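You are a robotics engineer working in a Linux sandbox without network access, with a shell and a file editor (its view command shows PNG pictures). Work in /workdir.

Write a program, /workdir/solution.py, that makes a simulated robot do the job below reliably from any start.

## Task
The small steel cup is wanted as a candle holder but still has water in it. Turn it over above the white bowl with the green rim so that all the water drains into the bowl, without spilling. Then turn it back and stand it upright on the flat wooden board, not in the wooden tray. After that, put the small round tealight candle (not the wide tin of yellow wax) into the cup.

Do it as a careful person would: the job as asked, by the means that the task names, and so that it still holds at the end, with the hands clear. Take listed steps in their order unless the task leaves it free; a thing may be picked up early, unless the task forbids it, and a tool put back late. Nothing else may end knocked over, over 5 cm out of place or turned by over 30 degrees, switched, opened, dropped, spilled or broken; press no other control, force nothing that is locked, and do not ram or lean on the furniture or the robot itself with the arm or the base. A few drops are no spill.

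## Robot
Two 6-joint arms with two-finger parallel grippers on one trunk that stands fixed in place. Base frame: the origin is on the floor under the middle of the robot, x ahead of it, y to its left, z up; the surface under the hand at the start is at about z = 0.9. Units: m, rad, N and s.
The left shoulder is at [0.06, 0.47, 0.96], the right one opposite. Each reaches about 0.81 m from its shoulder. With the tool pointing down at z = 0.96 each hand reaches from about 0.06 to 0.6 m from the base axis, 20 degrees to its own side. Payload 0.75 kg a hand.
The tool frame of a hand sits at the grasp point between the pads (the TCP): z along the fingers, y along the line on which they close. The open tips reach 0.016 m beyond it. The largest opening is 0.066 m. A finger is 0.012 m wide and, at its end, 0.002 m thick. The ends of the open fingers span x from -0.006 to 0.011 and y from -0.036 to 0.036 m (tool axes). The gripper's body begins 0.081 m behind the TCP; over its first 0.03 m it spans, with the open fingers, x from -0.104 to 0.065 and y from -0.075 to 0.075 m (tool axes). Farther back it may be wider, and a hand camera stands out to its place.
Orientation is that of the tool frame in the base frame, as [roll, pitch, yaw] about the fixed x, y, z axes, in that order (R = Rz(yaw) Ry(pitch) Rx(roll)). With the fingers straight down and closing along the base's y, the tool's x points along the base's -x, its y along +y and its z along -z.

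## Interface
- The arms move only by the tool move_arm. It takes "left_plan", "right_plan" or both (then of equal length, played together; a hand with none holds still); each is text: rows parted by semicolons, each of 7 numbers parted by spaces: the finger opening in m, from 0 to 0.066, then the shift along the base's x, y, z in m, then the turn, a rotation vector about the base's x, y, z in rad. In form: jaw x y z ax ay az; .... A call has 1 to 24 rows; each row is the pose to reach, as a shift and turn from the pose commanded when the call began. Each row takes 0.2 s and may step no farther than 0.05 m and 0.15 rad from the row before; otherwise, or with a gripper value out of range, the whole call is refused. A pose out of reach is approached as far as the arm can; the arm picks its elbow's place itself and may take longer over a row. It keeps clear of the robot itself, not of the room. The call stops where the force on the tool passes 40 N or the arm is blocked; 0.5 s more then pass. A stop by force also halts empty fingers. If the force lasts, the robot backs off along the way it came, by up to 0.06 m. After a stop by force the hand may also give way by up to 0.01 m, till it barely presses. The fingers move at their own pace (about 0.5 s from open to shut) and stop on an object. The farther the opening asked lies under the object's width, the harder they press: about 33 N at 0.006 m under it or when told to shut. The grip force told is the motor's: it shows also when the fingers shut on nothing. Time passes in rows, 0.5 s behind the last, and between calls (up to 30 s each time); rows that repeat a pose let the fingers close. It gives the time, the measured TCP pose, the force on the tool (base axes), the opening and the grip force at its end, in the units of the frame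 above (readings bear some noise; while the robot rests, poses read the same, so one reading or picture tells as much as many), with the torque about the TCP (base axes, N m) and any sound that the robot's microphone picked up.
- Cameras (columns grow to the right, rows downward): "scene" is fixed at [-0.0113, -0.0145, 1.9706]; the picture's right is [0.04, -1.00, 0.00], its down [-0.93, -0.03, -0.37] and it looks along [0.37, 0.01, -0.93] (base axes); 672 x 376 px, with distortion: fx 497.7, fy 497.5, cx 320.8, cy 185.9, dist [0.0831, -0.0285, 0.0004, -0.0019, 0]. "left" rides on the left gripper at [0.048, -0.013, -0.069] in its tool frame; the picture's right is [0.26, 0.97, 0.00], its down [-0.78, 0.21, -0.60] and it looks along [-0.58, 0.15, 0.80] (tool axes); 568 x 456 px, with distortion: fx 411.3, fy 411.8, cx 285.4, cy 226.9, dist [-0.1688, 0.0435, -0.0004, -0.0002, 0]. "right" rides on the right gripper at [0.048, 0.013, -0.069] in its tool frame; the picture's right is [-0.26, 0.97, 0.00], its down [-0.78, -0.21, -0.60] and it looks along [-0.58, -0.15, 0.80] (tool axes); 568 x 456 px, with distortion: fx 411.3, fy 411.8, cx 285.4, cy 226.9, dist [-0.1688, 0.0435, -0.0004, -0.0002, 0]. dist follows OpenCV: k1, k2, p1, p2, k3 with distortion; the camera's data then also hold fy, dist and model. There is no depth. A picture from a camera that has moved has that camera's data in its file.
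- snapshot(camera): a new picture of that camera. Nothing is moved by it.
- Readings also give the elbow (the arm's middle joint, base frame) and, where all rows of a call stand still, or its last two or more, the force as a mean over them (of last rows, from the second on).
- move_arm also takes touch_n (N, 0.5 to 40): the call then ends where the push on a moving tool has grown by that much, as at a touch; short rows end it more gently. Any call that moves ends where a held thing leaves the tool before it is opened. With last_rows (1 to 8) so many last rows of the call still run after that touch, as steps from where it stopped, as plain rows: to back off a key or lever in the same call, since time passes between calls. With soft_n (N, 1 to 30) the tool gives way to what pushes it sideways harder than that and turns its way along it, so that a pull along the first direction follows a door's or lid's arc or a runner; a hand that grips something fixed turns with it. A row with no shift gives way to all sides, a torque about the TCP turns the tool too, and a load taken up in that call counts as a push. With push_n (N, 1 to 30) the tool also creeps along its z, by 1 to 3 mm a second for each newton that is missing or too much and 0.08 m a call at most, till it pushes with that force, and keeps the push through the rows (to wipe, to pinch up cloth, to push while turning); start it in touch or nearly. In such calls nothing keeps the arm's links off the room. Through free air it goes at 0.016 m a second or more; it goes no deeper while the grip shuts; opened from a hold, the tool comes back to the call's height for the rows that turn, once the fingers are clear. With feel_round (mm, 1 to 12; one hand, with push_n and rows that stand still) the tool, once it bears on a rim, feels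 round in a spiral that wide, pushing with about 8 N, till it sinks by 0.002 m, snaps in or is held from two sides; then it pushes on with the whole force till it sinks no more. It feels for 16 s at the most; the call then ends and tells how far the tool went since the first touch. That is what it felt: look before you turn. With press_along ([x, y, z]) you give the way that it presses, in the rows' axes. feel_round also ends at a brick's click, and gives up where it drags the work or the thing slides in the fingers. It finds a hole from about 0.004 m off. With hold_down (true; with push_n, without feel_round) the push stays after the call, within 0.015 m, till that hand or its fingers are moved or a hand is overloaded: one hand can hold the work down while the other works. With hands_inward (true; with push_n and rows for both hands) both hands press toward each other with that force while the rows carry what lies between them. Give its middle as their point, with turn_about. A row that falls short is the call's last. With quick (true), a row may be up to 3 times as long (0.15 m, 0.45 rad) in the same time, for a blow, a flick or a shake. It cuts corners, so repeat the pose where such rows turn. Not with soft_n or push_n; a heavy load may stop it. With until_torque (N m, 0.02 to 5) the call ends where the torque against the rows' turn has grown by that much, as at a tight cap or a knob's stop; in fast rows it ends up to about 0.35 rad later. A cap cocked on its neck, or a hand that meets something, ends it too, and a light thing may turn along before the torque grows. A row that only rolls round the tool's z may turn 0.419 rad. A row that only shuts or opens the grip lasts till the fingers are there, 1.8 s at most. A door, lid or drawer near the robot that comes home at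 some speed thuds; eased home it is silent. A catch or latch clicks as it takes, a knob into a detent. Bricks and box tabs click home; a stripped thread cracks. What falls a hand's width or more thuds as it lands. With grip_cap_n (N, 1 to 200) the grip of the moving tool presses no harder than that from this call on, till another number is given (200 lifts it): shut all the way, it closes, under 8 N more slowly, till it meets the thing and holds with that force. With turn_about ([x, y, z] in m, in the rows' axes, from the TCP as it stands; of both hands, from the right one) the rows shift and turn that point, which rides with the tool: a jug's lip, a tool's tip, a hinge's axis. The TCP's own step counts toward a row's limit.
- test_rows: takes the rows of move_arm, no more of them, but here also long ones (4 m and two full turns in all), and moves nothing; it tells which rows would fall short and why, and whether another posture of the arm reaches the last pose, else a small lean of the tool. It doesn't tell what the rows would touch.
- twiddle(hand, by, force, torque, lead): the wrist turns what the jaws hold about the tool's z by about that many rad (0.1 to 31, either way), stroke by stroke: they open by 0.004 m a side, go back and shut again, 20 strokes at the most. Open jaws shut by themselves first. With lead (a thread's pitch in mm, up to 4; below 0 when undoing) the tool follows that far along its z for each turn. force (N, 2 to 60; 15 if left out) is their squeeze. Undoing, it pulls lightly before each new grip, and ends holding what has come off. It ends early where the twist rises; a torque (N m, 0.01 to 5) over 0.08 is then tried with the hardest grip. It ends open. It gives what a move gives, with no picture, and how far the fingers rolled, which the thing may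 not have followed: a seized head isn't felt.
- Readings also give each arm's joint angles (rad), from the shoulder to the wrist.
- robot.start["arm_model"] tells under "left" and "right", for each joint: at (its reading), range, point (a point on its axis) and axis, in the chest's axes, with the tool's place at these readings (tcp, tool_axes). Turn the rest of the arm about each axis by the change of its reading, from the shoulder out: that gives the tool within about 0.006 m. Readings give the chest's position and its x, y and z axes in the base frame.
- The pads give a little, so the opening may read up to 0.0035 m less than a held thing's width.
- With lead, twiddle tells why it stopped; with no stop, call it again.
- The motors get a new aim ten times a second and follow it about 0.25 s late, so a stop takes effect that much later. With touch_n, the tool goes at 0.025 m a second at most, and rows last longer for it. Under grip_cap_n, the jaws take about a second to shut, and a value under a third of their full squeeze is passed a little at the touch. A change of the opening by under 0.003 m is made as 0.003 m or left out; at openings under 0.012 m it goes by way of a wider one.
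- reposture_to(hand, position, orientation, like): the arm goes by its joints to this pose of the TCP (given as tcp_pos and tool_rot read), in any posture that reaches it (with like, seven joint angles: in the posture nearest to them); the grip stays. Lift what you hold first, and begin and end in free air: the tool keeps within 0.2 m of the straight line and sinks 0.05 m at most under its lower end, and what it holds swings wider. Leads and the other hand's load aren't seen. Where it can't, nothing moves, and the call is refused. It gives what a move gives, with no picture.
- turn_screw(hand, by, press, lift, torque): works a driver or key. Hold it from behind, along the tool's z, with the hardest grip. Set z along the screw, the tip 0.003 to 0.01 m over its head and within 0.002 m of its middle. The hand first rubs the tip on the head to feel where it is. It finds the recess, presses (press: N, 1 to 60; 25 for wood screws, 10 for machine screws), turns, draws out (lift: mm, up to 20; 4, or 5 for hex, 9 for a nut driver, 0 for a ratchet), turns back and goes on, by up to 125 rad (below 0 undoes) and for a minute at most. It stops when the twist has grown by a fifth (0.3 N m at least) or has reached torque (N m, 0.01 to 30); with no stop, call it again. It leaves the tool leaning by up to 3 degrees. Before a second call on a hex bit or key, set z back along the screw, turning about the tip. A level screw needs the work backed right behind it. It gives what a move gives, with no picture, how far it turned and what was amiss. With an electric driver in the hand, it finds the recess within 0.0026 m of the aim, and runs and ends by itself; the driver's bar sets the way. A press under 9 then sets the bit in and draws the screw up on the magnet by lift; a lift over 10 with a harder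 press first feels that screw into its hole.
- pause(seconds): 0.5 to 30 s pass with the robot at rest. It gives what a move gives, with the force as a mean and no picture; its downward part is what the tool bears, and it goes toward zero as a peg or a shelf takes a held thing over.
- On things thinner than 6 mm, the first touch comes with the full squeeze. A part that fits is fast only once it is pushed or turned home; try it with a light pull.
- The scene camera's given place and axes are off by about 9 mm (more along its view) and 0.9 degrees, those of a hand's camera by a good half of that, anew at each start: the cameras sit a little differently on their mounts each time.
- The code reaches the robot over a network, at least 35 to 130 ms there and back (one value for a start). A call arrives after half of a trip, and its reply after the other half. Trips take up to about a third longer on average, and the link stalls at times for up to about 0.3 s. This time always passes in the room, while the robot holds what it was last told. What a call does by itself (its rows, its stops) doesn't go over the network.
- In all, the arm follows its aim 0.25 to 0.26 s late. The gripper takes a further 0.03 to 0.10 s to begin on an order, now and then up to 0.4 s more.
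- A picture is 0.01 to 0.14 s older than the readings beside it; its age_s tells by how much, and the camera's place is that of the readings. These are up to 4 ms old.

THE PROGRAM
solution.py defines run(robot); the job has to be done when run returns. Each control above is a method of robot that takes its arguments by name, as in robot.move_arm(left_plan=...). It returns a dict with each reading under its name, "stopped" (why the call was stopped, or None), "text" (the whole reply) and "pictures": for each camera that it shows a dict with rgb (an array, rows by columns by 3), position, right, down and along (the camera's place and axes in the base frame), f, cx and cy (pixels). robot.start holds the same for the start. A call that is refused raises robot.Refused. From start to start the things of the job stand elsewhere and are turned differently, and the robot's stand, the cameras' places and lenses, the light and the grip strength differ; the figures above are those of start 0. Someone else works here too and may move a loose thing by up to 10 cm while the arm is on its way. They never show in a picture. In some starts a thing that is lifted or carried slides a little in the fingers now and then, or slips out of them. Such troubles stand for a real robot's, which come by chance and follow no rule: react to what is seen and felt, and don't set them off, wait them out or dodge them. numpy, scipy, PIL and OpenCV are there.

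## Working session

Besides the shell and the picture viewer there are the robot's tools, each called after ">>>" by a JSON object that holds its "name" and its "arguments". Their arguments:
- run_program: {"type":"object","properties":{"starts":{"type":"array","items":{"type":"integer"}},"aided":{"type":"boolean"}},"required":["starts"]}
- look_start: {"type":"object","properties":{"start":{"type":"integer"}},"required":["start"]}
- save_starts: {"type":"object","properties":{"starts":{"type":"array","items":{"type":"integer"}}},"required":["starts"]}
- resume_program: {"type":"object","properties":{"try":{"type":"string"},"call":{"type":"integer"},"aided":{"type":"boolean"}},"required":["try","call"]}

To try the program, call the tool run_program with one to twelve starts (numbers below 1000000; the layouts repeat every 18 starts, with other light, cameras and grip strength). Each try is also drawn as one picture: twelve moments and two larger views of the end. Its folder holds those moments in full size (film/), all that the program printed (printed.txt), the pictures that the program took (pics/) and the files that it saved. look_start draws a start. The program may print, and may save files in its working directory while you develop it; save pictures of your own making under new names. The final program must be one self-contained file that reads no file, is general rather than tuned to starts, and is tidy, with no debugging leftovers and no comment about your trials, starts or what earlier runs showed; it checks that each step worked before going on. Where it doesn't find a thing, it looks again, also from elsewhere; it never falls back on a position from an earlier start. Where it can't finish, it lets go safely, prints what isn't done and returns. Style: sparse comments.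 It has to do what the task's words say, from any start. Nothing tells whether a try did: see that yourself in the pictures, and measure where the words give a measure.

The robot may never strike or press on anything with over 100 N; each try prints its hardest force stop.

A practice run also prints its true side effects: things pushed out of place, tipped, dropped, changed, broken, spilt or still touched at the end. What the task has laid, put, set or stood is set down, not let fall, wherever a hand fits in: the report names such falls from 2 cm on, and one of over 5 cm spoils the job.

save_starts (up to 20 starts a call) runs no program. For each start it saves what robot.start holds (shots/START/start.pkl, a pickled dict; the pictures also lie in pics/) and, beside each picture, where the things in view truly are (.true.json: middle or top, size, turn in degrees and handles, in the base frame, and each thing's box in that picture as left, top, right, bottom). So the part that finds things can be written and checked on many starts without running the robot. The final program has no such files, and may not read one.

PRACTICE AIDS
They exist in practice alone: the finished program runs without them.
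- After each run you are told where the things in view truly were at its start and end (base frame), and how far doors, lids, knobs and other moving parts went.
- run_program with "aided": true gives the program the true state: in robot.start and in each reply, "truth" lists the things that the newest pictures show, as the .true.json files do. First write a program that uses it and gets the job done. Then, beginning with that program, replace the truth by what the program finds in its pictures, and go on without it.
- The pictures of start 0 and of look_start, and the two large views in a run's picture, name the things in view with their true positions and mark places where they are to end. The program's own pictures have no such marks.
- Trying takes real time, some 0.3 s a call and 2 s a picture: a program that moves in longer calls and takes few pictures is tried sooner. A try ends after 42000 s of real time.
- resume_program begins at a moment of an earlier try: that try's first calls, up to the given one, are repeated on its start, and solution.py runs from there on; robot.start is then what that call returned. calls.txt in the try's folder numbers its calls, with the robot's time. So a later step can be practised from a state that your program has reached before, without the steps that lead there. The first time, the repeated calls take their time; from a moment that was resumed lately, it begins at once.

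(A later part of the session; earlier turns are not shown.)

```bash
cd /workdir/dev && cat parts/a_head.py parts/g_arm.py
```

```text
"""Empty the steel cup into the bowl, stand it on the board and put the tealight into it."""
from collections import namedtuple
from itertools import product

import cv2
import numpy as np
from scipy import ndimage
from scipy.interpolate import CubicSpline
from scipy.optimize import least_squares
from scipy.spatial.transform import Rotation

UP = np.array([0.0, 0.0, 1.0])
TABLE = 0.9
BACK = 0.52  # large things farther away than this count as tall
BOARD_SIZE = np.array([0.24, 0.16])
BOARD_HEIGHT = 0.02

Round = namedtuple("Round", "name radius foot height")
CUP = Round("cup", 0.0297, 0.0237, 0.050)
BOWL = Round("bowl", 0.061, 0.040, 0.055)
TEALIGHT = Round("tealight", 0.0187, 0.0187, 0.015)
CUP_MOUTH = 0.0283

OPEN = 0.066
# Outline of a fingertip in the tool frame; y counts from the finger's inner face.
FINGER_EDGES = np.array([[[11.97, 8.06, 1.0], [9.01, 2.1, 15.3]],
                         [[8.5, -0.1, 16.0], [0.5, -0.1, 16.0]],
                         [[-1.26, -0.07, 14.6], [-6.12, 1.29, 1.0]]]) / 1000


class Trouble(Exception):
    """A step that could not be done."""


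def turn(axis, angle):
    return cv2.Rodrigues(np.asarray(axis, float) * angle)[0]


def rotvec(matrix):
    return Rotation.from_matrix(matrix).as_rotvec()


def unit(vector):
    return vector / (np.linalg.norm(vector, axis=-1, keepdims=True) + 1e-12)


def ring(count):
    angles = np.arange(count) * 2 * np.pi / count
    return np.stack([np.cos(angles), np.sin(angles), np.zeros(count)], -1)


def apart(a, b):
    return float(np.hypot(a[0] - b[0], a[1] - b[1]))



# ---------------------------------------------------------------- moving an arm

CARRY = 1.04
BRISK, GENTLE, SLOW = 0.2, 0.11, 0.045
BALL = np.r_[ring(8), [UP, -UP]]


class Arm:
    """Moves by joint paths, aiming each joint past its goal by what friction holds back."""

    def __init__(self, robot, side):
        self.robot, self.side = robot, side
        self.linkage = Linkage(robot.start["arm_model"][side], robot.start["chest position"])
        self.read(robot.start)
        self.aim = self.joints.copy()
        self.learnt = np.zeros((2, 6))
        self.mount = np.zeros(3)
        self.window = 1 if side == "left" else -1  # the side of the tool's y on which the camera sees past a load
        self.jaw = OPEN
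        self.held = None
        self.source = None  # where the held thing's top was, and the heading from which it was taken

    def read(self, reply):
        self.position = np.array(reply[self.side + "_tcp_pos"], float)
        self.axes = Rotation.from_euler("xyz", reply[self.side + "_tool_rot"]).as_matrix()
        self.width = float(reply[self.side + "_grip_width"])
        self.joints = self.linkage.joints(self.position, self.axes)

    def friction(self, joints):
        """Reading minus aim of each joint while it rises and while it falls."""
        lever = apart(self.linkage.links(joints)[1], self.linkage.shoulder)
        return np.array([[-0.003, -0.072 * lever, 0.003, -0.004, -0.010, -0.005],
                         [0.003, 0.008, 0.021, 0.004, 0.005, 0.005]])

    def resting_aim(self):
        """The aim under which no joint creeps."""
        return self.joints - (self.friction(self.joints) + self.learnt).mean(0)

    def send(self, aims, **options):
        poses = [self.linkage.links(self.aim)[2:] + (self.aim,)]
        for aim in aims:
            (before, was, last), (position, axes) = poses[-1], self.linkage.links(aim)[2:]
            parts = int(max(np.linalg.norm(position - before) / 0.047, np.linalg.norm(rotvec(axes @ was.T)) / 0.14)) + 1
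            for step in np.linspace(last, aim, parts + 1)[1:]:
                poses.append(self.linkage.links(step)[2:] + (step,))
        for first in range(0, len(poses) - 1, 24):
            (origin, base, _), *part = poses[first:first + 25]
            rows = [np.r_[self.jaw, position - origin, rotvec(axes @ base.T)] for position, axes, _ in part]
            plan = "; ".join(" ".join(f"{value:.5f}" for value in row) for row in rows)
            reply = self.robot.move_arm(**{self.side + "_plan": plan}, **options)
            self.read(reply)
            self.aim = part[-1][2]
            if reply["stopped"]:
                self.aim = self.resting_aim()
                raise Trouble(f"the {self.side} arm {reply['stopped']}")
            if self.held and self.empty():
                raise Trouble(f"the {self.held.thing.name} is not in the fingers")

    def follow(self, path, learn=True):
        at, lag = self.joints, self.joints - self.aim
        sense = np.zeros(6)
        aims = []
        for joints in path:
            moved = np.abs(joints - at) > 0.0015
            sense = np.where(moved, np.sign(joints - at), sense)
            at = np.where(moved, joints, at)
            rising, falling = self.friction(joints) + self.learnt
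            lag = np.where(sense > 0, rising, np.where(sense < 0, falling, lag))
            aims.append(joints - lag)
        self.send(aims)
        if learn:
            found = np.clip(self.joints - self.aim - self.friction(self.joints), -0.025, 0.025)
            self.learnt = np.where([sense > 0, sense < 0], found, self.learnt)

    def line(self, start, end, speed):
        shift, spin = end[0] - start[0], rotvec(end[1] @ start[1].T)
        seconds = 1.5 * max(np.linalg.norm(shift) / speed, np.linalg.norm(spin) / min(5 * speed, 0.65))
        poses = [(start[0] + share * shift, turn(spin, share) @ start[1]) for share in eased(int(seconds / 0.2) + 2)]
        return [self.linkage.joints(self.linkage.within_reach(*pose), pose[1]) for pose in poses]

    def move(self, *poses, speed=BRISK, within=None):
        """Goes straight from pose to pose, and corrects until it is `within` that distance of the last."""
        path = []
        for start, end in zip(((self.position, self.axes),) + poses, poses):
            leg = self.line(start, end, speed)
            if path and len(path) + len(leg) > 22:
                self.follow(path)
                path = []
            path += leg
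        self.follow(path)
        goal = self.linkage.links(path[-1])[2]
        for _ in range(3):
            if within is None or np.linalg.norm(self.position - goal) < within:
                break
            self.follow(path[-1:])
        if np.linalg.norm(self.position - goal) > 0.03:
            raise Trouble(f"the {self.side} arm is held back")

    def travel(self, position, axes, speed=BRISK, within=None):
        """Goes to a pose, above everything low on the table."""
        poses = [(position, axes)]
        if apart(position, self.position) > 0.03:
            if position[2] < CARRY - 0.012:
                poses.insert(0, (np.r_[position[:2], CARRY], axes))
            if self.position[2] < CARRY - 0.012:
                poses.insert(0, (np.r_[self.position[:2], CARRY], self.axes))
        self.move(*poses, speed=speed, within=within)

    def lower(self, depth):
        """Sinks in small steps until the hand stays behind its aim; tells whether it does."""
        start, axes = self.position, self.axes
        for drop in np.arange(0.005, depth + 0.005, 0.005):
            self.follow([self.linkage.joints(start - UP * (drop - back), axes) for back in (0.0025, 0)], learn=False)
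            if self.position[2] > start[2] - drop + 0.0045:
                return True
        return False

    def grip(self, opening, force=200):
        self.held = None
        if opening != self.jaw or abs(opening - self.width) > 0.003:
            if np.abs(self.resting_aim() - self.aim).max() > 0.003:
                self.send([self.resting_aim()])
            self.jaw = opening
            self.send([self.aim], grip_cap_n=force)

    def empty(self):
        return self.width < 0.008

    def park(self, speed):
        """Rests above its own side of the table, keeping a load upright; tells whether it had to move."""
        home = self.linkage.shoulder + [0.24, 0, 0.2], tool_axes(0, np.pi / 2)
        if self.held:
            home = np.r_[self.linkage.shoulder[:2] * [1, 0.8] + [0.26, 0], CARRY], self.held.stance
        if np.linalg.norm(self.position - home[0]) < 0.03:
            return False
        self.travel(*home, speed=speed)
        return True

    def points(self, position, axes, opening, held=None):
        """The hand, what it holds and the forearm's underside at a pose."""
        elbow, wrist = self.linkage.links(self.linkage.joints(position, axes))[:2]
        hand = np.concatenate(hand_parts(opening) + ((held.points(),) if held else ()))
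        return np.r_[position + hand @ axes.T, np.linspace(wrist, elbow, 8) - 0.04 * UP]

    def hide_from(self, view):
        elbow, wrist = self.linkage.links(self.joints)[:2]
        for part in hand_parts(self.width) + ((self.held.points(),) if self.held else ()):
            view.hide(((self.position + part @ self.axes.T)[:, None] + 0.015 * BALL).reshape(-1, 3))
        for a, b in ((self.linkage.shoulder, elbow), (elbow, wrist)):
            view.hide(np.r_[a + 0.06 * BALL, b + 0.06 * BALL])

    def picture(self):
        return View(self.robot.snapshot(camera=self.side)["pictures"][self.side])

    def calibrate(self):
        view = self.picture()
        view.position, view.axes = (view.position - self.position) @ self.axes, self.axes.T @ view.axes
        offset, share = fit_mount(view, self.width)
        if share > 0.5:
            self.mount = offset
        return share > 0.5

    def view(self):
        view = self.picture()
        view.position = view.position + self.axes @ self.mount
        for side in (-1, 1):
            view.hide(self.position + finger(self.width, side) @ self.axes.T)
        return view

    def look(self, thing, guess, search, axis=UP, **spread):
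        """A sighting of the thing near the guess, or None."""
        view = self.view()
        if self.held:
            view.hide(self.position + (self.held.points()[:, None] + 0.0015 * BALL).reshape(-1, 3) @ self.axes.T)
        seen = fit_round(view, thing, guess, search, axis, **spread)
        return seen if credible(seen, guess) else None

    def check_hold(self):
        """Measures how the thing lies in the fingers, where it may have slid or swung."""
        held, view, closing = self.held, self.view(), self.axes[:, 1]
        top, axis = self.position + self.axes @ held.top, self.axes @ held.axis
        sightings = [fit_round(view, held.thing, top, 0.014, axis, lean=0.15)]
        if sightings[0].support < 0.8:
            pad = self.position + self.axes @ GRIPS[held.thing][0]
            for swung in (turn(closing, angle) for angle in 0.6 * spread(2)):
                sightings.append(fit_round(view, held.thing, pad + swung @ (top - pad) - 0.008 * UP, 0.022, swung @ axis))
        sightings = [seen for seen in sightings if credible(seen, top)
                     and abs((seen.top - self.position) @ closing) < 0.006 and abs(seen.axis @ closing) < 0.2]
        if sightings:
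            seen = max(sightings, key=lambda seen: seen.support - 4 * np.linalg.norm(seen.top - top))
            axis = seen.axis if seen.axis @ axis < np.cos(0.09) else axis
            self.held = Held(held.thing, (seen.top - self.position) @ self.axes, axis @ self.axes)

    def levelled(self, point, up):
        """Where a point truly is, given how the upright shows: the hand's readings leave out some lean."""
        return self.position + swing(up, UP) @ (point - self.position)
```

>>> {"name": "run_program", "arguments": {"starts": [11,2], "aided": true}}

```text
start 11: the program ran to its end; ended at 182 s after 128 calls; force stops 0; side effects: none; picture: runs/017_start11/film.png
truly, at the start (base frame, m): steel cup middle [0.362, 0.153, 0.925], turned 11.0 degrees; soup bowl middle [0.491, 0.176, 0.928], turned 4.0 degrees; dry cheese board middle [0.348, -0.115, 0.91], turned 87.0 degrees; tealight middle [0.312, 0.052, 0.91], turned 174.0 degrees; market tray middle [0.4, -0.449, 0.93], turned 90.0 degrees; felt waxing pad middle [0.36, 0.421, 0.925], turned 97.0 degrees; open board wax tin middle [0.59, -0.679, 0.912], turned -90.0 degrees; cider bottle middle [0.66, -0.29, 0.988], turned 92.0 degrees
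truly, at the end (base frame, m): steel cup middle [0.345, -0.12, 0.945], turned -36.0 degrees; soup bowl middle [0.491, 0.176, 0.928], turned 4.0 degrees; dry cheese board middle [0.348, -0.115, 0.91], turned 87.0 degrees; tealight middle [0.346, -0.119, 0.934], turned -137.0 degrees; market tray middle [0.4, -0.449, 0.93], turned 90.0 degrees; felt waxing pad middle [0.36, 0.421, 0.925], turned 97.0 degrees; comfrey packet middle [0.48, 0.52, 0.909], turned 86.0 degrees; open board wax tin middle [0.59, -0.679, 0.912], turned -90.0 degrees; cider bottle middle [0.66, -0.29, 0.988], turned 92.0 degrees
truly, parts that move: soap press lever turns from 0 (shut) to 53 (open) degrees: -0 at the start, -0 to -0 on the way, -0 at the end; bottle capper lever turns from 0 (shut) to 53 (open) degrees: -0 at the start, -0 to -0 on the way, -0 at the end
the bowl is not where it was seen
the tealight is not where it was seen
The job is done.

start 2: the program ran to its end; ended at 133 s after 95 calls; force stops 0; side effects: none; picture: runs/017_start2/film.png
truly, at the start (base frame, m): steel cup middle [0.456, 0.11, 0.925], turned -87.0 degrees; soup bowl middle [0.502, -0.09, 0.928], turned -87.0 degrees; dry cheese board middle [0.364, -0.321, 0.91], turned 159.0 degrees; tealight middle [0.28, -0.149, 0.91], turned -144.0 degrees; comfrey packet middle [0.48, 0.32, 0.909], turned 86.0 degrees; felt waxing pad middle [0.36, 0.219, 0.925], turned 97.0 degrees; bottle capper lever middle [0.703, -0.32, 1.244], turned to -0.0 degrees (shut 0.0, open 53.0)
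truly, at the end (base frame, m): steel cup middle [0.363, -0.318, 0.945], turned -132.0 degrees; soup bowl middle [0.502, -0.09, 0.928], turned -87.0 degrees; dry cheese board middle [0.364, -0.321, 0.91], turned 159.0 degrees; tealight middle [0.362, -0.318, 0.934], turned -174.0 degrees; market tray middle [0.4, -0.651, 0.93], turned 90.0 degrees; comfrey packet middle [0.48, 0.32, 0.909], turned 86.0 degrees; felt waxing pad middle [0.36, 0.219, 0.925], turned 97.0 degrees; cider bottle middle [0.66, -0.49, 0.988], turned 92.0 degrees; bottle capper lever middle [0.703, -0.32, 1.244], turned to -0.0 degrees (shut 0.0, open 53.0)
truly, parts that move: bottle capper lever turns from 0 (shut) to 53 (open) degrees: -0 at the start, -0 to -0 on the way, -0 at the end; soap press lever turns from 0 (shut) to 53 (open) degrees: -0 at the start, -0 to -0 on the way, -0 at the end
The job is done.
```

View /workdir/runs/017_start11/film.png

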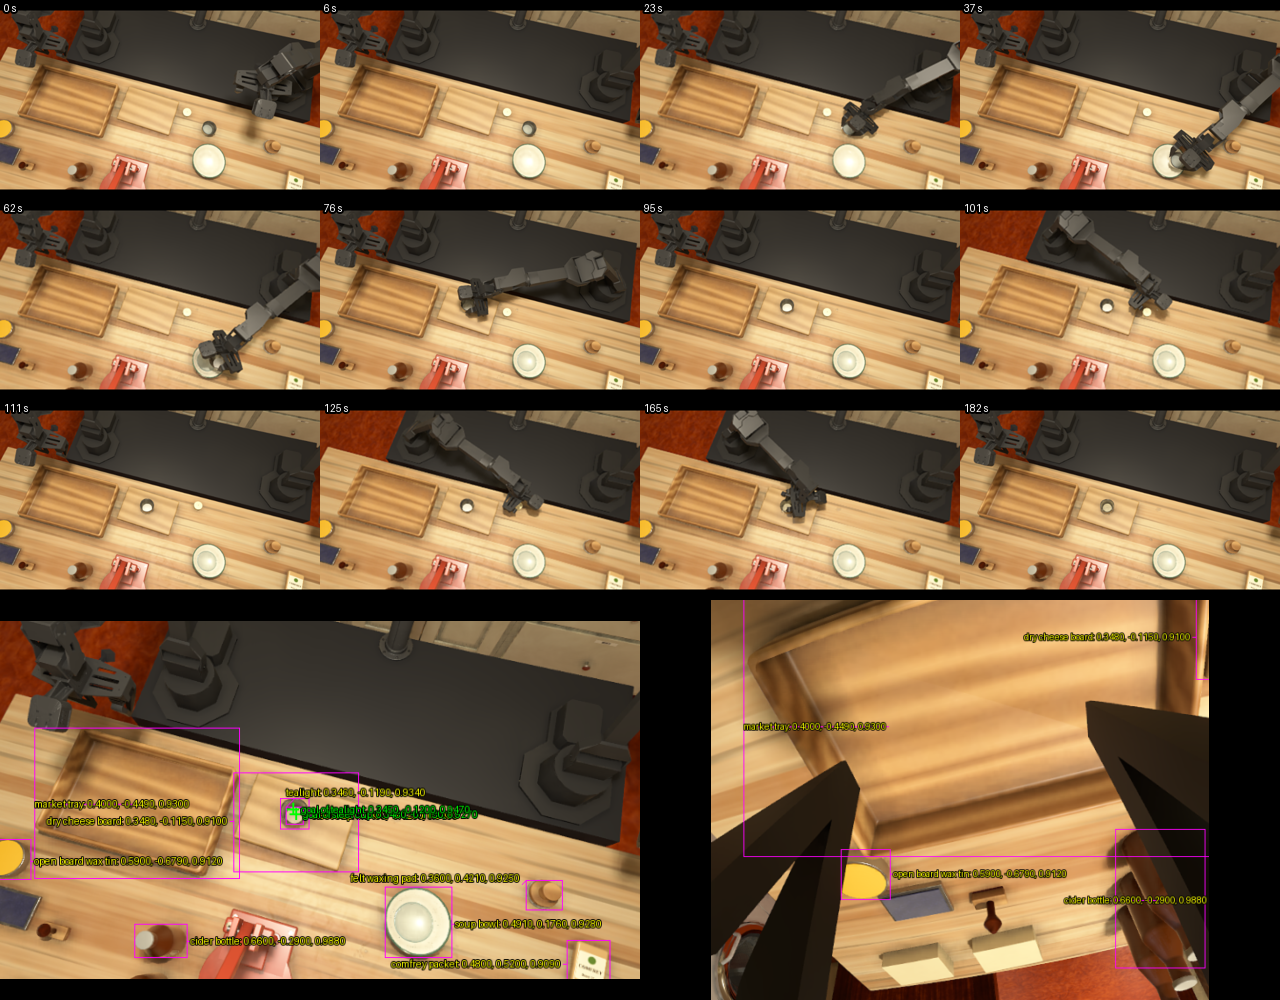

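```bash
cd /workdir && ls runs | tail -5 && ls runs/017_start11 && cat runs/017_start11/log.txt | cut -c1-220 | tail -90
```

```text
015_start3
016_start11
016_start2
017_start11
017_start2
calls.txt
film
film.png
log.pkl
log.txt
pics
printed.txt
solution.py
[73 111s] grip (0.066, 200) w 66.0 at [ 298.9 -470.  1162.1]
[73 111s] STEP insert_tealight
[74 111s] likeness 0.83
[74 111s] notice (0.03,) board True [ 347. -109.  920.] true [0.348, -0.115, 0.91] tilt 0
[74 111s] notice (0.03,) cup True [ 345. -116.  970.] true [0.343, -0.121, 0.945] tilt 0
[75 111s] notice (0.03,) tealight False  true [0.269, 0.092, 0.91] tilt 0
[76 111s] notice () tealight True [266.  96. 915.] true [0.269, 0.092, 0.91] tilt 0
[76 111s] PICK right tealight pitch 72 slew 0
[76 111s] grip (0.066, 200) w 66.0 at [ 298.9 -470.  1162.1]
[78 118s] move r to [251.  53. 990.] err [0.6 1.8 4.1] rot 0.3 w 66.0
[79 118s] fit tealight [276.  84. 918.] off [  9.6 -12.4   2.5] axis [-0.4  2.7] sup 0.80 shown 1.00 true [0.269, 0.092, 0.91] tilt 0
[80 119s] move r to [271.  72. 961.] err [-0.6  1.4  1.8] rot 0.4 w 66.0 within 0.004
[81 119s] fit tealight [275.  86. 919.] off [-0.3  2.7  1. ] axis [0.4 3.3] sup 0.80 shown 1.00 true [0.269, 0.092, 0.91] tilt 0
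[82 122s] move r to [275.  87. 940.] err [ 0.4 -1.5 -2.2] rot 0.2 w 66.0 within 0.003
[83 122s] fit tealight [274.  86. 920.] off [-0.9 -0.5  1.7] axis [-0.6  3.1] sup 0.70 shown 1.00 true [0.269, 0.092, 0.91] tilt 0
[83 122s] register [ -4.3 -11.3   0. ]
[87 125s] move r to [274.  85. 928.] err [ 0.4 -0.5 -3.2] rot 0.3 w 66.0 within 0.002
[89 129s] grip (0, 12) w 37.0 at [273.5  84.  920.3]
[90 131s] move r to [274.  84. 945.] err [-0.7 -1.2  1.9] rot 0.2 w 37.0
[91 131s] fit tealight [275.  83. 946.] off [ 1.4 -1.4 -1.2] axis [ 0.6 -7.2] sup 0.65 shown 0.78 true [0.269, 0.091, 0.937] tilt 0
[91 131s] fit tealight [272.  81. 942.] off [1.9 5.7 4.2] axis [-12.3 -31. ] sup 0.69 shown 0.75 true [0.269, 0.091, 0.937] tilt 0
[91 131s] fit tealight [275.  83. 945.] off [3.2 3.4 5.5] axis [ -1.9 -12.3] sup 0.60 shown 0.83 true [0.269, 0.091, 0.937] tilt 0
[91 131s] fit tealight [275.  83. 947.] off [ 0.9 -1.4  7.8] axis [-0.2 -3.3] sup 0.63 shown 0.75 true [0.269, 0.091, 0.937] tilt 0
[91 131s] fit tealight [285. 106. 937.] off [ 9.3 16.8 -0.4] axis [ 3.7 16. ] sup 0.59 shown 1.00 true [0.269, 0.091, 0.937] tilt 0
[91 131s] fit tealight [283. 103. 939.] off [ 6.4 10.2  3.5] axis [17.1 24.6] sup 0.54 shown 1.00 true [0.269, 0.091, 0.937] tilt 0
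[91 131s] check_hold top [3.2 0.  5. ] pitch 110 w 37.0 secure True
[92 138s] move r to [ 276. -103. 1043.] err [ 1.8 -2.9  1.1] rot 0.6 w 37.0
[93 138s] fit tealight [ 281. -110. 1041.] off [ 1.4  0.4 -0.1] axis [ 2.3 -0.1] sup 0.77 shown 0.78 true [0.273, -0.103, 1.03] tilt 35
[93 138s] fit tealight [ 283. -112. 1041.] off [0.9 4.9 6.8] axis [ 12.1 -23.3] sup 0.61 shown 0.86 true [0.273, -0.103, 1.03] tilt 35
[93 138s] fit tealight [ 282. -111. 1040.] off [0.9 2.6 5.8] axis [  4.4 -16.2] sup 0.64 shown 0.80 true [0.273, -0.103, 1.03] tilt 35
[93 138s] fit tealight [ 281. -110. 1041.] off [1.2 0.4 7.9] axis [ 1.2 -0.2] sup 0.76 shown 0.78 true [0.273, -0.103, 1.03] tilt 35
[93 138s] fit tealight [ 283. -110. 1045.] off [ 4.2 -2.1 14.5] axis [-3.  10.5] sup 0.55 shown 0.86 true [0.273, -0.103, 1.03] tilt 35
[93 138s] fit tealight [ 278. -101. 1036.] off [-0.   4.7  7.4] axis [-13.1  28.6] sup 0.66 shown 0.84 true [0.273, -0.103, 1.03] tilt 35
[93 138s] check_hold top [ 3.2 -1.4  5. ] pitch 110 w 37.0 secure True
[94 138s] fit cup [ 351. -127.  977.] off [-2.1 -1.1  6.9] axis [0.5 2.6] sup 0.91 shown 1.00 true [0.343, -0.121, 0.945] tilt 0
[98 145s] move r to [ 349. -122. 1020.] err [ 0.6 -0.6  2.1] rot 0.2 w 36.6 within 0.002
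[99 145s] fit tealight [ 352. -127. 1020.] off [-0.1 -0.5  1.3] axis [-0.8 -0.9] sup 0.73 shown 0.75 true [0.346, -0.12, 1.009] tilt 32
[99 145s] fit tealight [ 356. -137. 1000.] off [  1.4  -4.3 -11.8] axis [ 10.9 -26.1] sup 0.63 shown 1.00 true [0.346, -0.12, 1.009] tilt 32
[99 145s] fit tealight [ 355. -134. 1001.] off [  1.9  -5.  -10.9] axis [  7.7 -15.3] sup 0.70 shown 0.94 true [0.346, -0.12, 1.009] tilt 32
[99 145s] fit tealight [ 352. -127. 1020.] off [-0.1 -0.5  9.3] axis [-0.3 -0.7] sup 0.73 shown 0.75 true [0.346, -0.12, 1.009] tilt 32
[99 145s] fit tealight [ 355. -133.  998.] off [  3.3  -9.  -11. ] axis [-1.4 13.6] sup 0.68 shown 1.00 true [0.346, -0.12, 1.009] tilt 32
[99 145s] fit tealight [ 354. -129. 1003.] off [ 3.2 -7.3 -3.2] axis [-8.2 27.9] sup 0.70 shown 0.92 true [0.346, -0.12, 1.009] tilt 32
[99 145s] check_hold top [ 4.1 -1.2  4. ] pitch 110 w 36.6 secure True
[100 145s] fit cup [ 351. -127.  974.] off [-0.9 -1.4 -2.6] axis [0.3 1.3] sup 0.80 shown 0.36 true [0.343, -0.121, 0.945] tilt 0
[102 149s] move r to [ 348. -122. 1004.] err [0.1 1.1 0.1] rot 0.2 w 36.6 within 0.002
[103 149s] fit tealight [ 355. -133.  991.] off [  3.8  -8.4 -11.4] axis [2.6 1.5] sup 0.75 shown 0.90 true [0.345, -0.119, 0.99] tilt 32
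[103 149s] fit tealight [ 356. -137.  991.] off [ 2.4 -5.5 -4.1] axis [ 10.7 -26.3] sup 0.68 shown 0.94 true [0.345, -0.119, 0.99] tilt 32
[103 149s] fit tealight [ 355. -135.  991.] off [ 3.1 -6.6 -4.1] axis [  7.6 -14.3] sup 0.71 shown 0.93 true [0.345, -0.119, 0.99] tilt 32
[103 149s] fit tealight [ 355. -134.  990.] off [ 3.7 -8.5 -4. ] axis [0.4 0.3] sup 0.72 shown 0.91 true [0.345, -0.119, 0.99] tilt 32
[103 149s] fit tealight [ 355. -132.  991.] off [  4.7 -10.4  -1.2] axis [-3.6 11.7] sup 0.78 shown 0.92 true [0.345, -0.119, 0.99] tilt 32
[103 149s] fit tealight [ 353. -128.  992.] off [ 3.8 -8.1  1.8] axis [-13.5  31. ] sup 0.73 shown 0.89 true [0.345, -0.119, 0.99] tilt 32
[103 149s] check_hold top [ 8.1 -2.  17.2] pitch 97 w 36.6 secure False
[104 149s] fit cup [ 353. -123.  975.] off [2.4 2.9 1.4] axis [0.6 1.4] sup 0.72 shown 0.39 true [0.343, -0.121, 0.945] tilt 0
[106 154s] move r to [ 348. -114. 1019.] err [-0.9  0.6  0.1] rot 0.3 w 36.6 within 0.002
[107 154s] fit tealight [ 350. -117. 1016.] off [-3.   5.2 12.4] axis [  1.2 -11.6] sup 0.74 shown 0.76 true [0.343, -0.108, 1.007] tilt 19
[107 154s] fit tealight [ 351. -118. 1015.] off [-1.5  3.1 21.6] axis [ 12.8 -30.2] sup 0.73 shown 0.78 true [0.343, -0.108, 1.007] tilt 19
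[107 154s] fit tealight [ 350. -116. 1014.] off [-2.5  5.  19.9] axis [  5.1 -17.9] sup 0.74 shown 0.75 true [0.343, -0.108, 1.007] tilt 19
[107 154s] fit tealight [ 350. -117. 1016.] off [-3.   5.2 20.4] axis [  1.2 -11. ] sup 0.74 shown 0.77 true [0.343, -0.108, 1.007] tilt 19
[107 154s] fit tealight [ 350. -113. 1017.] off [-2.7  8.9 20.5] axis [-0.6  8.5] sup 0.67 shown 0.82 true [0.343, -0.108, 1.007] tilt 19
[107 154s] fit tealight [ 346. -139.  982.] off [ -6.8 -17.3 -15.4] axis [-8.8 37.1] sup 0.67 shown 0.76 true [0.343, -0.108, 1.007] tilt 19
[107 154s] check_hold top [ 3.6 -1.4  5.7] pitch 116 w 36.6 secure True
[108 154s] fit cup [ 350. -123.  971.] off [-4.1  0.  -4.4] axis [0.4 3. ] sup 0.77 shown 0.57 true [0.343, -0.121, 0.945] tilt 0
[110 158s] move r to [ 347. -116. 1002.] err [ 0.4 -0.1 -0.8] rot 0.3 w 36.6 within 0.002
[111 158s] fit tealight [ 347. -128. 1015.] off [-3.  -7.3 16.9] axis [-1.9 -0.8] sup 0.77 shown 0.73 true [0.344, -0.116, 0.987] tilt 39
[111 158s] fit tealight [ 351. -123. 1002.] off [-0.8  3.5 10.4] axis [  9.8 -20.2] sup 0.71 shown 0.76 true [0.344, -0.116, 0.987] tilt 39
[111 158s] fit tealight [ 350. -123. 1002.] off [-1.6  0.8 11.1] axis [  3.5 -15.7] sup 0.77 shown 0.71 true [0.344, -0.116, 0.987] tilt 39
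[111 158s] fit tealight [ 350. -121. 1001.] off [-0.7 -0.6 10.7] axis [-2.2 -0.8] sup 0.78 shown 0.71 true [0.344, -0.116, 0.987] tilt 39
[111 158s] fit tealight [ 349. -121. 1002.] off [-0.4 -2.3 14.2] axis [-3.5 10. ] sup 0.76 shown 0.74 true [0.344, -0.116, 0.987] tilt 39
[111 158s] fit tealight [ 348. -121. 1012.] off [-0.8 -3.9 26.2] axis [-13.8  24. ] sup 0.72 shown 0.73 true [0.344, -0.116, 0.987] tilt 39
[111 158s] check_hold top [ 5.  -0.5  3.4] pitch 116 w 36.6 secure True
[112 158s] fit cup [ 350. -125.  977.] off [-0.2 -4.8  5.9] axis [0.5 1.6] sup 0.92 shown 0.48 true [0.343, -0.121, 0.945] tilt 0
[113 162s] move r to [ 348. -119.  996.] err [-0.8  0.3 -0.4] rot 0.1 w 36.6 within 0.002
[114 163s] move r to [ 348. -119.  987.] err [-0.2  0.4 -1.5] rot 0.0 w 36.6
[115 163s] RELEASE cup true [0.343, -0.121, 0.945] tilt 0 tea true [0.344, -0.118, 0.97] tilt 38 hold [ 5.  -0.5  3.4]
[117 165s] grip (0.0416, 12) w 40.4 at [ 347.5 -118.7  985.1]
[118 167s] grip (0.0187, 12) w 18.4 at [ 347.5 -118.8  985.1]
[119 169s] move r to [ 348. -119. 1017.] err [ 0.4 -0.3  0.9] rot 0.2 w 18.4
[120 173s] move r to [ 340. -136. 1051.] err [ 0.3 -0.5 -0.8] rot 0.8 w 18.4
[122 175s] grip (0.066, 200) w 66.0 at [ 341.7 -136.8 1049.4]
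[123 175s] fit cup [ 350. -129.  971.] off [-0.3 -4.9 -5.2] axis [0.2 2.5] sup 0.90 shown 1.00 true [0.345, -0.12, 0.945] tilt 0
[124 177s] move r to [ 352. -126. 1013.] err [ 0.3 -1.8  0.2] rot 0.5 w 66.0
[124 177s] grip (0.066, 200) w 66.0 at [ 352.5 -128.2 1013.4]
[125 177s] fit cup [ 349. -128.  971.] off [-0.4  1.9 -0.1] axis [-0.   2.7] sup 0.90 shown 1.00 true [0.345, -0.12, 0.945] tilt 0
[126 177s] fit tealight [ 351. -128.  943.] off [1.3 0.5 3.4] axis [-0.8  1.1] sup 0.80 shown 1.00 true [0.346, -0.119, 0.934] tilt 0
[126 177s] STEP confirm
[127 182s] move r to [ 300. -470. 1160.] err [0.8 0.3 5.1] rot 0.7 w 66.0
[128 182s] likeness 0.85
[128 182s] notice (0.03,) board True [ 356. -119.  920.] true [0.348, -0.115, 0.91] tilt 0
[128 182s] notice (0.03,) cup True [ 355. -126.  970.] true [0.345, -0.12, 0.945] tilt 0
[128 182s] END
```

```bash
cd /workdir && cat runs/017_start11/log.txt | cut -c1-200 | head -100 | grep -v "move " ; cat dev/parts/d_fit.py
```

```text
[0 0s] STEP prepare
[2 3s] calibrate True [-4.7  3.6  3.3]
[3 3s] calibrate True [ 1.3 -2.7  0.1]
[4 3s] notice (0.03,) board False  true [0.348, -0.115, 0.91] tilt 0
[4 3s] notice (0.03,) bowl False  true [0.491, 0.176, 0.928] tilt 0
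[4 3s] notice (0.03,) cup False  true [0.362, 0.153, 0.925] tilt 0
[4 3s] notice (0.03,) tealight False  true [0.312, 0.052, 0.91] tilt 0
[5 3s] notice () board True [ 360. -108.  920.] true [0.348, -0.115, 0.91] tilt 0
[5 3s] notice () bowl True [502. 180. 955.] true [0.491, 0.176, 0.928] tilt 0
[5 3s] notice () cup True [378. 158. 950.] true [0.362, 0.153, 0.925] tilt 0
[5 3s] notice () tealight True [322.  58. 915.] true [0.312, 0.052, 0.91] tilt 0
[6 3s] STEP empty_cup
[7 3s] notice (0.03,) bowl True [502. 180. 955.] true [0.491, 0.176, 0.928] tilt 0
[7 3s] notice (0.03,) cup True [378. 158. 950.] true [0.362, 0.153, 0.925] tilt 0
[7 3s] PICK left cup pitch 55 slew 15
[7 3s] grip (0.066, 200) w 66.0 at [ 300.6  470.5 1166.6]
[9 13s] fit cup [364. 165. 943.] off [-14.5   7.   -6.5] axis [ 2.9 -0.4] sup 0.84 shown 0.74 true [0.362, 0.153, 0.925] tilt 0
[12 15s] fit cup [366. 163. 945.] off [ 2.3 -2.4  1.3] axis [ 2.4 -2.2] sup 0.88 shown 0.94 true [0.362, 0.153, 0.925] tilt 0
[14 18s] fit cup [366. 163. 945.] off [0.6 0.1 0.3] axis [-0.2 -1.2] sup 0.85 shown 1.00 true [0.362, 0.153, 0.925] tilt 0
[14 18s] register [-11.5   4.6   0. ]
[18 23s] grip (0, 200) w 53.0 at [369.7 162.2 928.3]
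[20 25s] fit cup [367. 164. 975.] off [0.5 0.5 1.5] axis [ 0.3 -0.3] sup 0.88 shown 0.51 true [0.363, 0.155, 0.954] tilt 1
[20 25s] check_hold top [ -7.6  -0.5 -17. ] pitch 55 w 53.0 secure True
[22 29s] fit cup [ 395.  158. 1042.] off [ -1.3   0.3 -13.5] axis [-2.   1.7] sup 0.70 shown 0.52 true [0.393, 0.151, 1.023] tilt 1
[22 29s] fit cup [ 407.  155. 1055.] off [20.9 -8.6 12.4] axis [-22.9  24.6] sup 0.32 shown 0.89 true [0.393, 0.151, 1.023] tilt 1
[22 29s] fit cup [ 406.  152. 1070.] off [15.3 -9.3 23.4] axis [-12.2  12.2] sup 0.37 shown 1.00 true [0.393, 0.151, 1.023] tilt 1
[22 29s] fit cup [ 395.  158. 1043.] off [-1.1  0.3 -4.6] axis [-0.2  0.2] sup 0.91 shown 0.50 true [0.393, 0.151, 1.023] tilt 1
[22 29s] fit cup [ 411.  151. 1040.] off [ 9.5 -2.9 -7.2] axis [22.5 -9. ] sup 0.64 shown 0.54 true [0.393, 0.151, 1.023] tilt 1
[22 29s] fit cup [ 413.  149. 1036.] off [ 6.6 -1.7 -8.9] axis [ 27.7 -13.1] sup 0.65 shown 0.54 true [0.393, 0.151, 1.023] tilt 1
[22 29s] check_hold top [ 0.3 -0.9 -7.2] pitch 55 w 54.8 secure True
[23 29s] fit bowl [490. 184. 951.] off [-0.1 -0.1 -4.2] axis [1.4 2.7] sup 0.95 shown 0.21 true [0.491, 0.176, 0.928] tilt 0
[23 29s] register [-9.6  8.4  0. ]
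[25 34s] fit cup [ 490.  199. 1029.] off [0.3 0.2 0.3] axis [-0.5  0.6] sup 0.93 shown 0.50 true [0.489, 0.194, 1.008] tilt 1
[25 34s] check_hold top [ 0.1 -0.6 -7.3] pitch 55 w 54.8 secure True
[26 34s] fit bowl [487. 182. 952.] off [-5.5 -6.5 -3.2] axis [ 0.4 -1. ] sup 0.66 shown 0.12 true [0.491, 0.176, 0.928] tilt 0
[26 34s] FAILED
[26 34s] STEP recover
[27 37s] grip (0.066, 200) w 66.0 at [ 299.8 -470.9 1158.6]
[27 37s] STEP empty_cup
[28 37s] notice (0.03,) bowl True [492. 190. 955.] true [0.491, 0.176, 0.928] tilt 0
[30 42s] fit cup [ 400.  163. 1048.] off [-0.4  0.3 -0. ] axis [-1.4  1.3] sup 0.93 shown 0.50 true [0.399, 0.156, 1.028] tilt 2
[30 42s] check_hold top [ 0.5 -0.6 -7.6] pitch 55 w 54.8 secure True
[31 42s] fit bowl [488. 184. 950.] off [-4.3 -6.4 -4.6] axis [1.6 0.1] sup 0.95 shown 0.21 true [0.491, 0.176, 0.928] tilt 0
[31 42s] register [-11.3   2.2   0. ]
[33 46s] fit cup [ 487.  195. 1028.] off [ 1.  -0.4  1.1] axis [ 1.8 -0.1] sup 0.93 shown 0.50 true [0.485, 0.191, 1.006] tilt 1
[33 46s] check_hold top [-1.  -0.4 -7.9] pitch 55 w 54.8 secure True
[34 46s] fit bowl [488. 182. 951.] off [-2.2 -2.1 -3.7] axis [ 0.7 -1. ] sup 0.81 shown 0.15 true [0.491, 0.176, 0.928] tilt 0
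[34 46s] register [-12.7  -1.1   0. ]
[38 56s] fit cup [ 474.  166. 1161.] off [-2.9 -0.4  1.4] axis [-16.4 -14.9] sup 0.86 shown 0.50 true [0.475, 0.163, 1.184] tilt 157
[38 56s] check_hold top [ 1.9  0.4 -9.2] pitch 55 w 53.3 secure True
[41 65s] STEP stand_cup
[42 65s] fit cup [ 487.  200. 1013.] off [-0.6 -0.9  0.7] axis [0.4 2.1] sup 0.92 shown 0.50 true [0.486, 0.194, 0.992] tilt 3
[42 65s] check_hold top [ 1.5 -0.7 -9.8] pitch 55 w 53.3 secure True
[43 65s] likeness 0.99
[43 65s] notice (0.03,) board True [ 347. -109.  920.] true [0.348, -0.115, 0.91] tilt 0
[45 70s] fit cup [ 340.  -99. 1039.] off [ 2.7  0.1 -3.5] axis [-0.4  2.6] sup 0.73 shown 0.56 true [0.332, -0.105, 1.021] tilt 3
[45 70s] fit cup [ 323.  -90. 1040.] off [-11.4   4.8  10.1] axis [-15.6  29.1] sup 0.64 shown 0.50 true [0.332, -0.105, 1.021] tilt 3
[45 70s] fit cup [ 339.  -99. 1037.] off [ 3.2 -2.7  4.5] axis [-7.1  5.2] sup 0.56 shown 0.59 true [0.332, -0.105, 1.021] tilt 3
[45 70s] fit cup [ 337.  -98. 1042.] off [0.3 1.4 7. ] axis [2.6 0.8] sup 0.85 shown 0.47 true [0.332, -0.105, 1.021] tilt 3
[45 70s] fit cup [ 351. -118. 1048.] off [ 12.8 -15.4  12.1] axis [13.8 -8.4] sup 0.48 shown 0.74 true [0.332, -0.105, 1.021] tilt 3
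[45 70s] fit cup [ 348. -116. 1040.] off [  8.  -10.8   3.8] axis [ 18.  -25.3] sup 0.50 shown 0.50 true [0.332, -0.105, 1.021] tilt 3
[45 70s] check_hold top [ 3.   0.2 -9.5] pitch 55 w 52.1 secure True
[49 76s] likeness 0.99
[50 76s] fit cup [ 349. -108.  987.] off [-0.6  0.7 -0.6] axis [-0.6  4.7] sup 0.86 shown 0.52 true [0.344, -0.118, 0.967] tilt 5
[50 76s] check_hold top [ 4.  -0.  -9.6] pitch 55 w 52.1 secure True
[56 83s] lower True z 958.7 bottom 914.0
[58 85s] grip (0.066, 200) w 65.8 at [ 352.6 -119.9  958.9]
[60 88s] fit cup [ 348. -114.  965.] off [-0.8 -2.6  0.6] axis [ 0.9 -1.7] sup 0.86 shown 0.76 true [0.343, -0.121, 0.945] tilt 0
[63 94s] likeness 0.83
[63 94s] notice (0.03,) board True [ 347. -109.  920.] true [0.348, -0.115, 0.91] tilt 0
[63 94s] notice (0.03,) cup True [ 345. -116.  970.] true [0.343, -0.121, 0.945] tilt 0
[63 94s] STEP insert_tealight
[64 94s] likeness 0.83
[64 94s] notice (0.03,) board True [ 347. -109.  920.] true [0.348, -0.115, 0.91] tilt 0
[64 94s] notice (0.03,) cup True [ 345. -116.  970.] true [0.343, -0.121, 0.945] tilt 0
[65 94s] notice (0.03,) tealight True [310.  56. 915.] true [0.312, 0.052, 0.91] tilt 0
[65 94s] PICK right tealight pitch 80 slew 0
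[65 94s] grip (0.066, 200) w 66.0 at [ 299.8 -470.9 1158.6]
[68 101s] fit tealight [318.  44. 919.] off [  8.3 -12.4   3.6] axis [0.3 2.3] sup 0.86 shown 1.00 true [0.312, 0.052, 0.91] tilt 0
[70 103s] fit tealight [323.  19. 913.] off [  4.6 -24.5  -6.1] axis [-2.2 -0.3] sup 0.52 shown 0.89 true [0.269, 0.092, 0.91] tilt 0
[70 103s] FAILED
[70 103s] STEP recover
[71 104s] grip (0.066, 200) w 65.8 at [ 300.7  475.5 1174.3]
def finger_outline(opening):
    """Points along both fingertips' outlines in the tool frame, with the edges' directions."""
    steps = np.linspace(0, 1, 10)[None, :, None]
    points = (FINGER_EDGES[:, :1] * (1 - steps) + FINGER_EDGES[:, 1:] * steps).reshape(-1, 3) + [0, opening / 2, 0]
    along = np.repeat(FINGER_EDGES[:, 1] - FINGER_EDGES[:, 0], 10, 0)
    mirror = np.array([1, -1, 1])
    return np.r_[points * mirror, points], np.r_[along * mirror, -along]


def fit_mount(view, opening):
    """How far the camera sits from its given place, from the fingertips; the view is in tool axes."""
    bright = cv2.GaussianBlur(view.rgb.max(2).astype(np.float32), (0, 0), 0.8)
    points, along = finger_outline(opening)
    tangent = view.project(points + 0.01 * along) - view.project(points)
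    normal = unit(np.c_[tangent[:, 1], -tangent[:, 0]])
    steps = np.arange(-0.017, 0.0171, 0.001)
    offsets = np.stack(np.meshgrid(steps, steps, steps[::2] * 1.2), -1).reshape(-1, 3) @ view.axes.T
    pixels = view.project(points[None] - offsets[:, None])
    tone = np.log(bright + 25)
    contrast = np.clip(sample(tone, pixels + 4 * normal) - sample(tone, pixels - 4 * normal), 0, 0.8)
    offset = offsets[contrast.mean(1).argmax()]
    for reach in (6, 3):
        across = np.arange(-reach, reach + 0.01, 0.25)
        pixels = view.project(points - offset)
        profile = sample(bright, pixels[:, None] + across[None, :, None] * normal[:, None])
        weight = np.gradient(profile, axis=1).clip(0) ** 3 + 1e-9
        edge = pixels + ((weight * across).sum(1) / weight.sum(1))[:, None] * normal
        fit = least_squares(lambda o: ((view.project(points - o) - edge) * normal).sum(1), offset,
                            loss="cauchy", f_scale=0.7, x_scale=0.001)
        offset = fit.x
    return offset, float(np.mean(np.abs(fit.fun) < 1.2))


Sighting = namedtuple("Sighting", "top axis support shown")


def outline_model(thing, eye, both=False):
    """Edge points and their directions about the middle of a thing's top, for an eye in the same frame.

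    Of the two edges of the cup's rim it has the one that mostly shows better, or `both`."""
    around = ring(112 if thing is BOWL else 56)
    tangents = np.cross(UP, around)
    taper = (thing.radius - thing.foot) / thing.height
    facing = (eye - thing.radius * around) @ -UP * taper + ((eye - thing.radius * around) * around).sum(1)
    walled = facing > 0
    radii = np.full(len(around), thing.radius)
    if thing is CUP:
        grazing = abs(eye[2]) < 0.75 * np.linalg.norm(eye)
        radii[walled | grazing] = CUP_MOUTH
    open_to_view = walled | (eye[2] > 0.12 * np.linalg.norm(eye))
    points, directions = [(around * radii[:, None])[open_to_view]], [tangents[open_to_view]]
    if both:
        points.append(around * (thing.radius + CUP_MOUTH - radii)[:, None])
        directions.append(tangents)
    if thing is not BOWL:
        points.append(around[walled] * thing.foot - UP * thing.height)
        directions.append(tangents[walled])
    reach = np.hypot(*eye[:2])
    share = (thing.radius + taper * eye[2]) / max(reach, 1e-6)
    if thing is not BOWL and abs(share) < 0.7:
        depths = np.arange(0.004, thing.height - 0.002, 0.003)[:, None]
        for angle in np.arctan2(eye[1], eye[0]) + np.arccos(share) * np.array([-1, 1]):
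            out = np.array([np.cos(angle), np.sin(angle), 0])
            points.append(out * (thing.radius - taper * depths) - UP * depths)
            directions.append(np.tile(-out * taper - UP, (len(depths), 1)))
    return np.concatenate(points), np.concatenate(directions)


def spread(steps):
    return np.arange(-steps, steps + 1) / max(steps, 1)


class Outline:
    """A round thing's edges in a hand picture. A state is the middle of its top and two angles of lean.

    The guess of the top's middle may be off by about `height` along the axis, that of the axis by about `lean`."""

    def __init__(self, view, thing, guess, axis, lean, height):
        self.view, self.thing, self.guess, self.lean, self.height = view, thing, guess, lean, height
        level = unit(np.cross(axis, guess - view.position) + 1e-7 * view.axes[:, 0])
        self.upright = np.c_[level, np.cross(axis, level), axis]
        features = colour_features(view.rgb, 1.3)
        if thing is BOWL:
            features = features[..., :1] - 0.5 * features[..., 1:].sum(-1, keepdims=True)
        self.slopes = [slope.reshape(features.shape) for slope in gradients(features)]
        self.inner = cv2.erode(view.free, np.ones((7, 7), np.uint8), borderValue=0).astype(np.float32)

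    def frame(self, state):
        return turn(self.upright[:, :2] @ state[3:], 1) @ self.upright

    def model(self, state, both=False):
        return outline_model(self.thing, (self.view.position - state[:3]) @ self.frame(state), both)

    def drawn(self, state, model):
        """The model's pixels and normals; those of a rim point inward."""
        frame = self.frame(state)
        points = state[:3] + model[0] @ frame.T
        pixels = self.view.project(points)
        tangent = unit(self.view.project(points + 0.001 * model[1] @ frame.T) - pixels)
        return pixels, np.c_[tangent[:, 1], -tangent[:, 0]]

    def contrast(self, by_col, by_row, normal_col, normal_row):
        """How much more the colour changes across an edge than along it. The bowl must be whiter inside."""
        across = by_col * normal_col + by_row * normal_row
        across = across[..., 0] if self.thing is BOWL else np.linalg.norm(across, axis=-1)
        return (across - np.linalg.norm(by_row * normal_col - by_col * normal_row, axis=-1)).clip(0)

    def candidates(self, search):
        """Slides outlines of many sizes and leans over the picture; gives the best few that differ."""
        view = self.view
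        sight, distance = unit(self.guess - view.position), np.linalg.norm(self.guess - view.position)
        radius = self.thing.radius / distance * view.focal[0]
        step = int(np.clip(radius / 24, 3, 7))
        reach = int(search / distance * view.focal[0] / step) + 1
        border = reach + 150
        layers = []
        for angle in np.arange(24 if self.thing is BOWL else 12) * np.pi / 12:
            size = self.contrast(*self.slopes, np.float32(np.cos(angle)), np.float32(np.sin(angle)))
            edge = np.where(self.inner > 0, size / (size + (0.04 if self.thing is BOWL else 0.012)), 0.3)
            edge = cv2.blur(cv2.dilate(edge.astype(np.float32), np.ones((step, step), np.uint8)), (step, step))
            layers.append(np.pad(edge[::step, ::step], border, constant_values=0.3))
        slant = 1 - (sight @ self.upright[:, 2]) ** 2
        sizes = min((self.height + search * slant) / distance, 0.24)
        scales = 1 + sizes * spread(int(sizes / 0.03) + 1)
        leans = 1.3 * self.lean * spread(round(self.lean * max(slant, 0.5 * (self.thing is CUP)) * radius / step / 1.1))
        trials = []
        for scale, tilt, roll in product(scales, leans, leans):
            state = np.r_[view.position + sight * distance * scale, tilt, roll]
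            pixels, normals = self.drawn(state, self.model(state))
            kinds = np.round(np.arctan2(normals[:, 1], normals[:, 0]) / (np.pi / 12)).astype(int) % len(layers)
            cells = np.round(pixels / step).astype(int) + border - reach
            cells = np.clip(cells, 0, np.array(layers[0].shape[::-1]) - 2 * reach - 1)
            score = sum(layers[k][r:r + 2 * reach + 1, c:c + 2 * reach + 1] for k, (c, r) in zip(kinds, cells))
            row, col = np.unravel_index(score.argmax(), score.shape)
            moved = view.ray(view.project(state[:3]) + step * np.array([col - reach, row - reach]))
            state[:3] = view.position + moved * distance * scale
            trials.append((score[row, col] / len(kinds), state))
        chosen = []
        for _, state in sorted(trials, key=lambda trial: -trial[0]):
            if all(np.linalg.norm(state[:3] - other[:3]) > 0.08 * distance * len(chosen) / 5 for other in chosen):
                chosen.append(state)
        return chosen[:5]

    def refine(self, state, spans, both=False):
        """Draws the outline to the edges within each span of pixels in turn. Gives the state, the share of
        the outline in sight that lies on edges, and the share in sight."""
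        eye = self.view.position
        for span in spans:
            model = self.model(state, both)
            across = np.arange(-span, span + 0.01, 0.5)
            pixels, normals = self.drawn(state, model)
            probes = pixels[:, None] + across[None, :, None] * normals[:, None]
            slopes = [sample(slope, probes).reshape(*probes.shape[:2], -1) for slope in self.slopes]
            size = self.contrast(*slopes, *normals.T[..., None, None])
            size = size * sample(self.inner, probes) * np.exp(-0.5 * (across / span) ** 2)
            weight = size ** 4 + 1e-20
            edge = pixels + ((weight * across).sum(1) / weight.sum(1))[:, None] * normals
            trust = size.max(1) / (size.max(1) + 0.008)

            def misfit(trial):
                off = ((self.drawn(trial, model)[0] - edge) * normals).sum(1) * trust
                rise = (trial[:3] - eye) @ self.frame(trial)[:, 2] - (self.guess - eye) @ self.upright[:, 2]
                return np.r_[off / (1 + off ** 2) ** 0.25, 2.5 * trial[3:] / self.lean, 5 * rise / self.height]
            state = least_squares(misfit, state, x_scale=[0.001] * 3 + [0.02] * 2, max_nfev=6).x
        pixels = self.drawn(state, model)[0]
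        shown = sample(self.inner, pixels) > 0.5
        near = np.abs(((pixels - edge) * normals).sum(1)) < spans[-1] / 1.5
        return state, float(np.sum(trust * near * shown) / max(shown.sum(), 20)), float(shown.mean())


def fit_round(view, thing, guess, search, axis=UP, lean=0.08, height=0.015):
    """Fits a round thing to a hand picture; its top may be up to `search` beside the guess."""
    outline = Outline(view, thing, guess, axis, lean, height)
    fits = [outline.refine(state, (12, 9, 7, 5, 3)) for state in outline.candidates(search)]
    state, support, shown = max(fits, key=lambda fit: fit[1] * fit[2] ** 0.2)
    sight = np.r_[state[:3] - view.position, 0, 0]
    if thing is CUP and -unit(sight[:3]) @ axis > 0.7:
        # From above, taking one edge of the rim for the other would put the cup a twentieth off in distance.
        fits = [outline.refine(state + share * sight, (3, 2, 1.5), True) for share in 0.05 * spread(3)]
        state = max(fits, key=lambda fit: fit[1] * fit[2] ** 0.2)[0]
    return Sighting(state[:3], outline.frame(state)[:, 2], support, shown)


def credible(seen, guess):
    expected = np.linalg.norm(seen.top - guess) < 0.006
    return seen.support > (0.56 if expected else 0.69) and seen.shown > 0.14
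```

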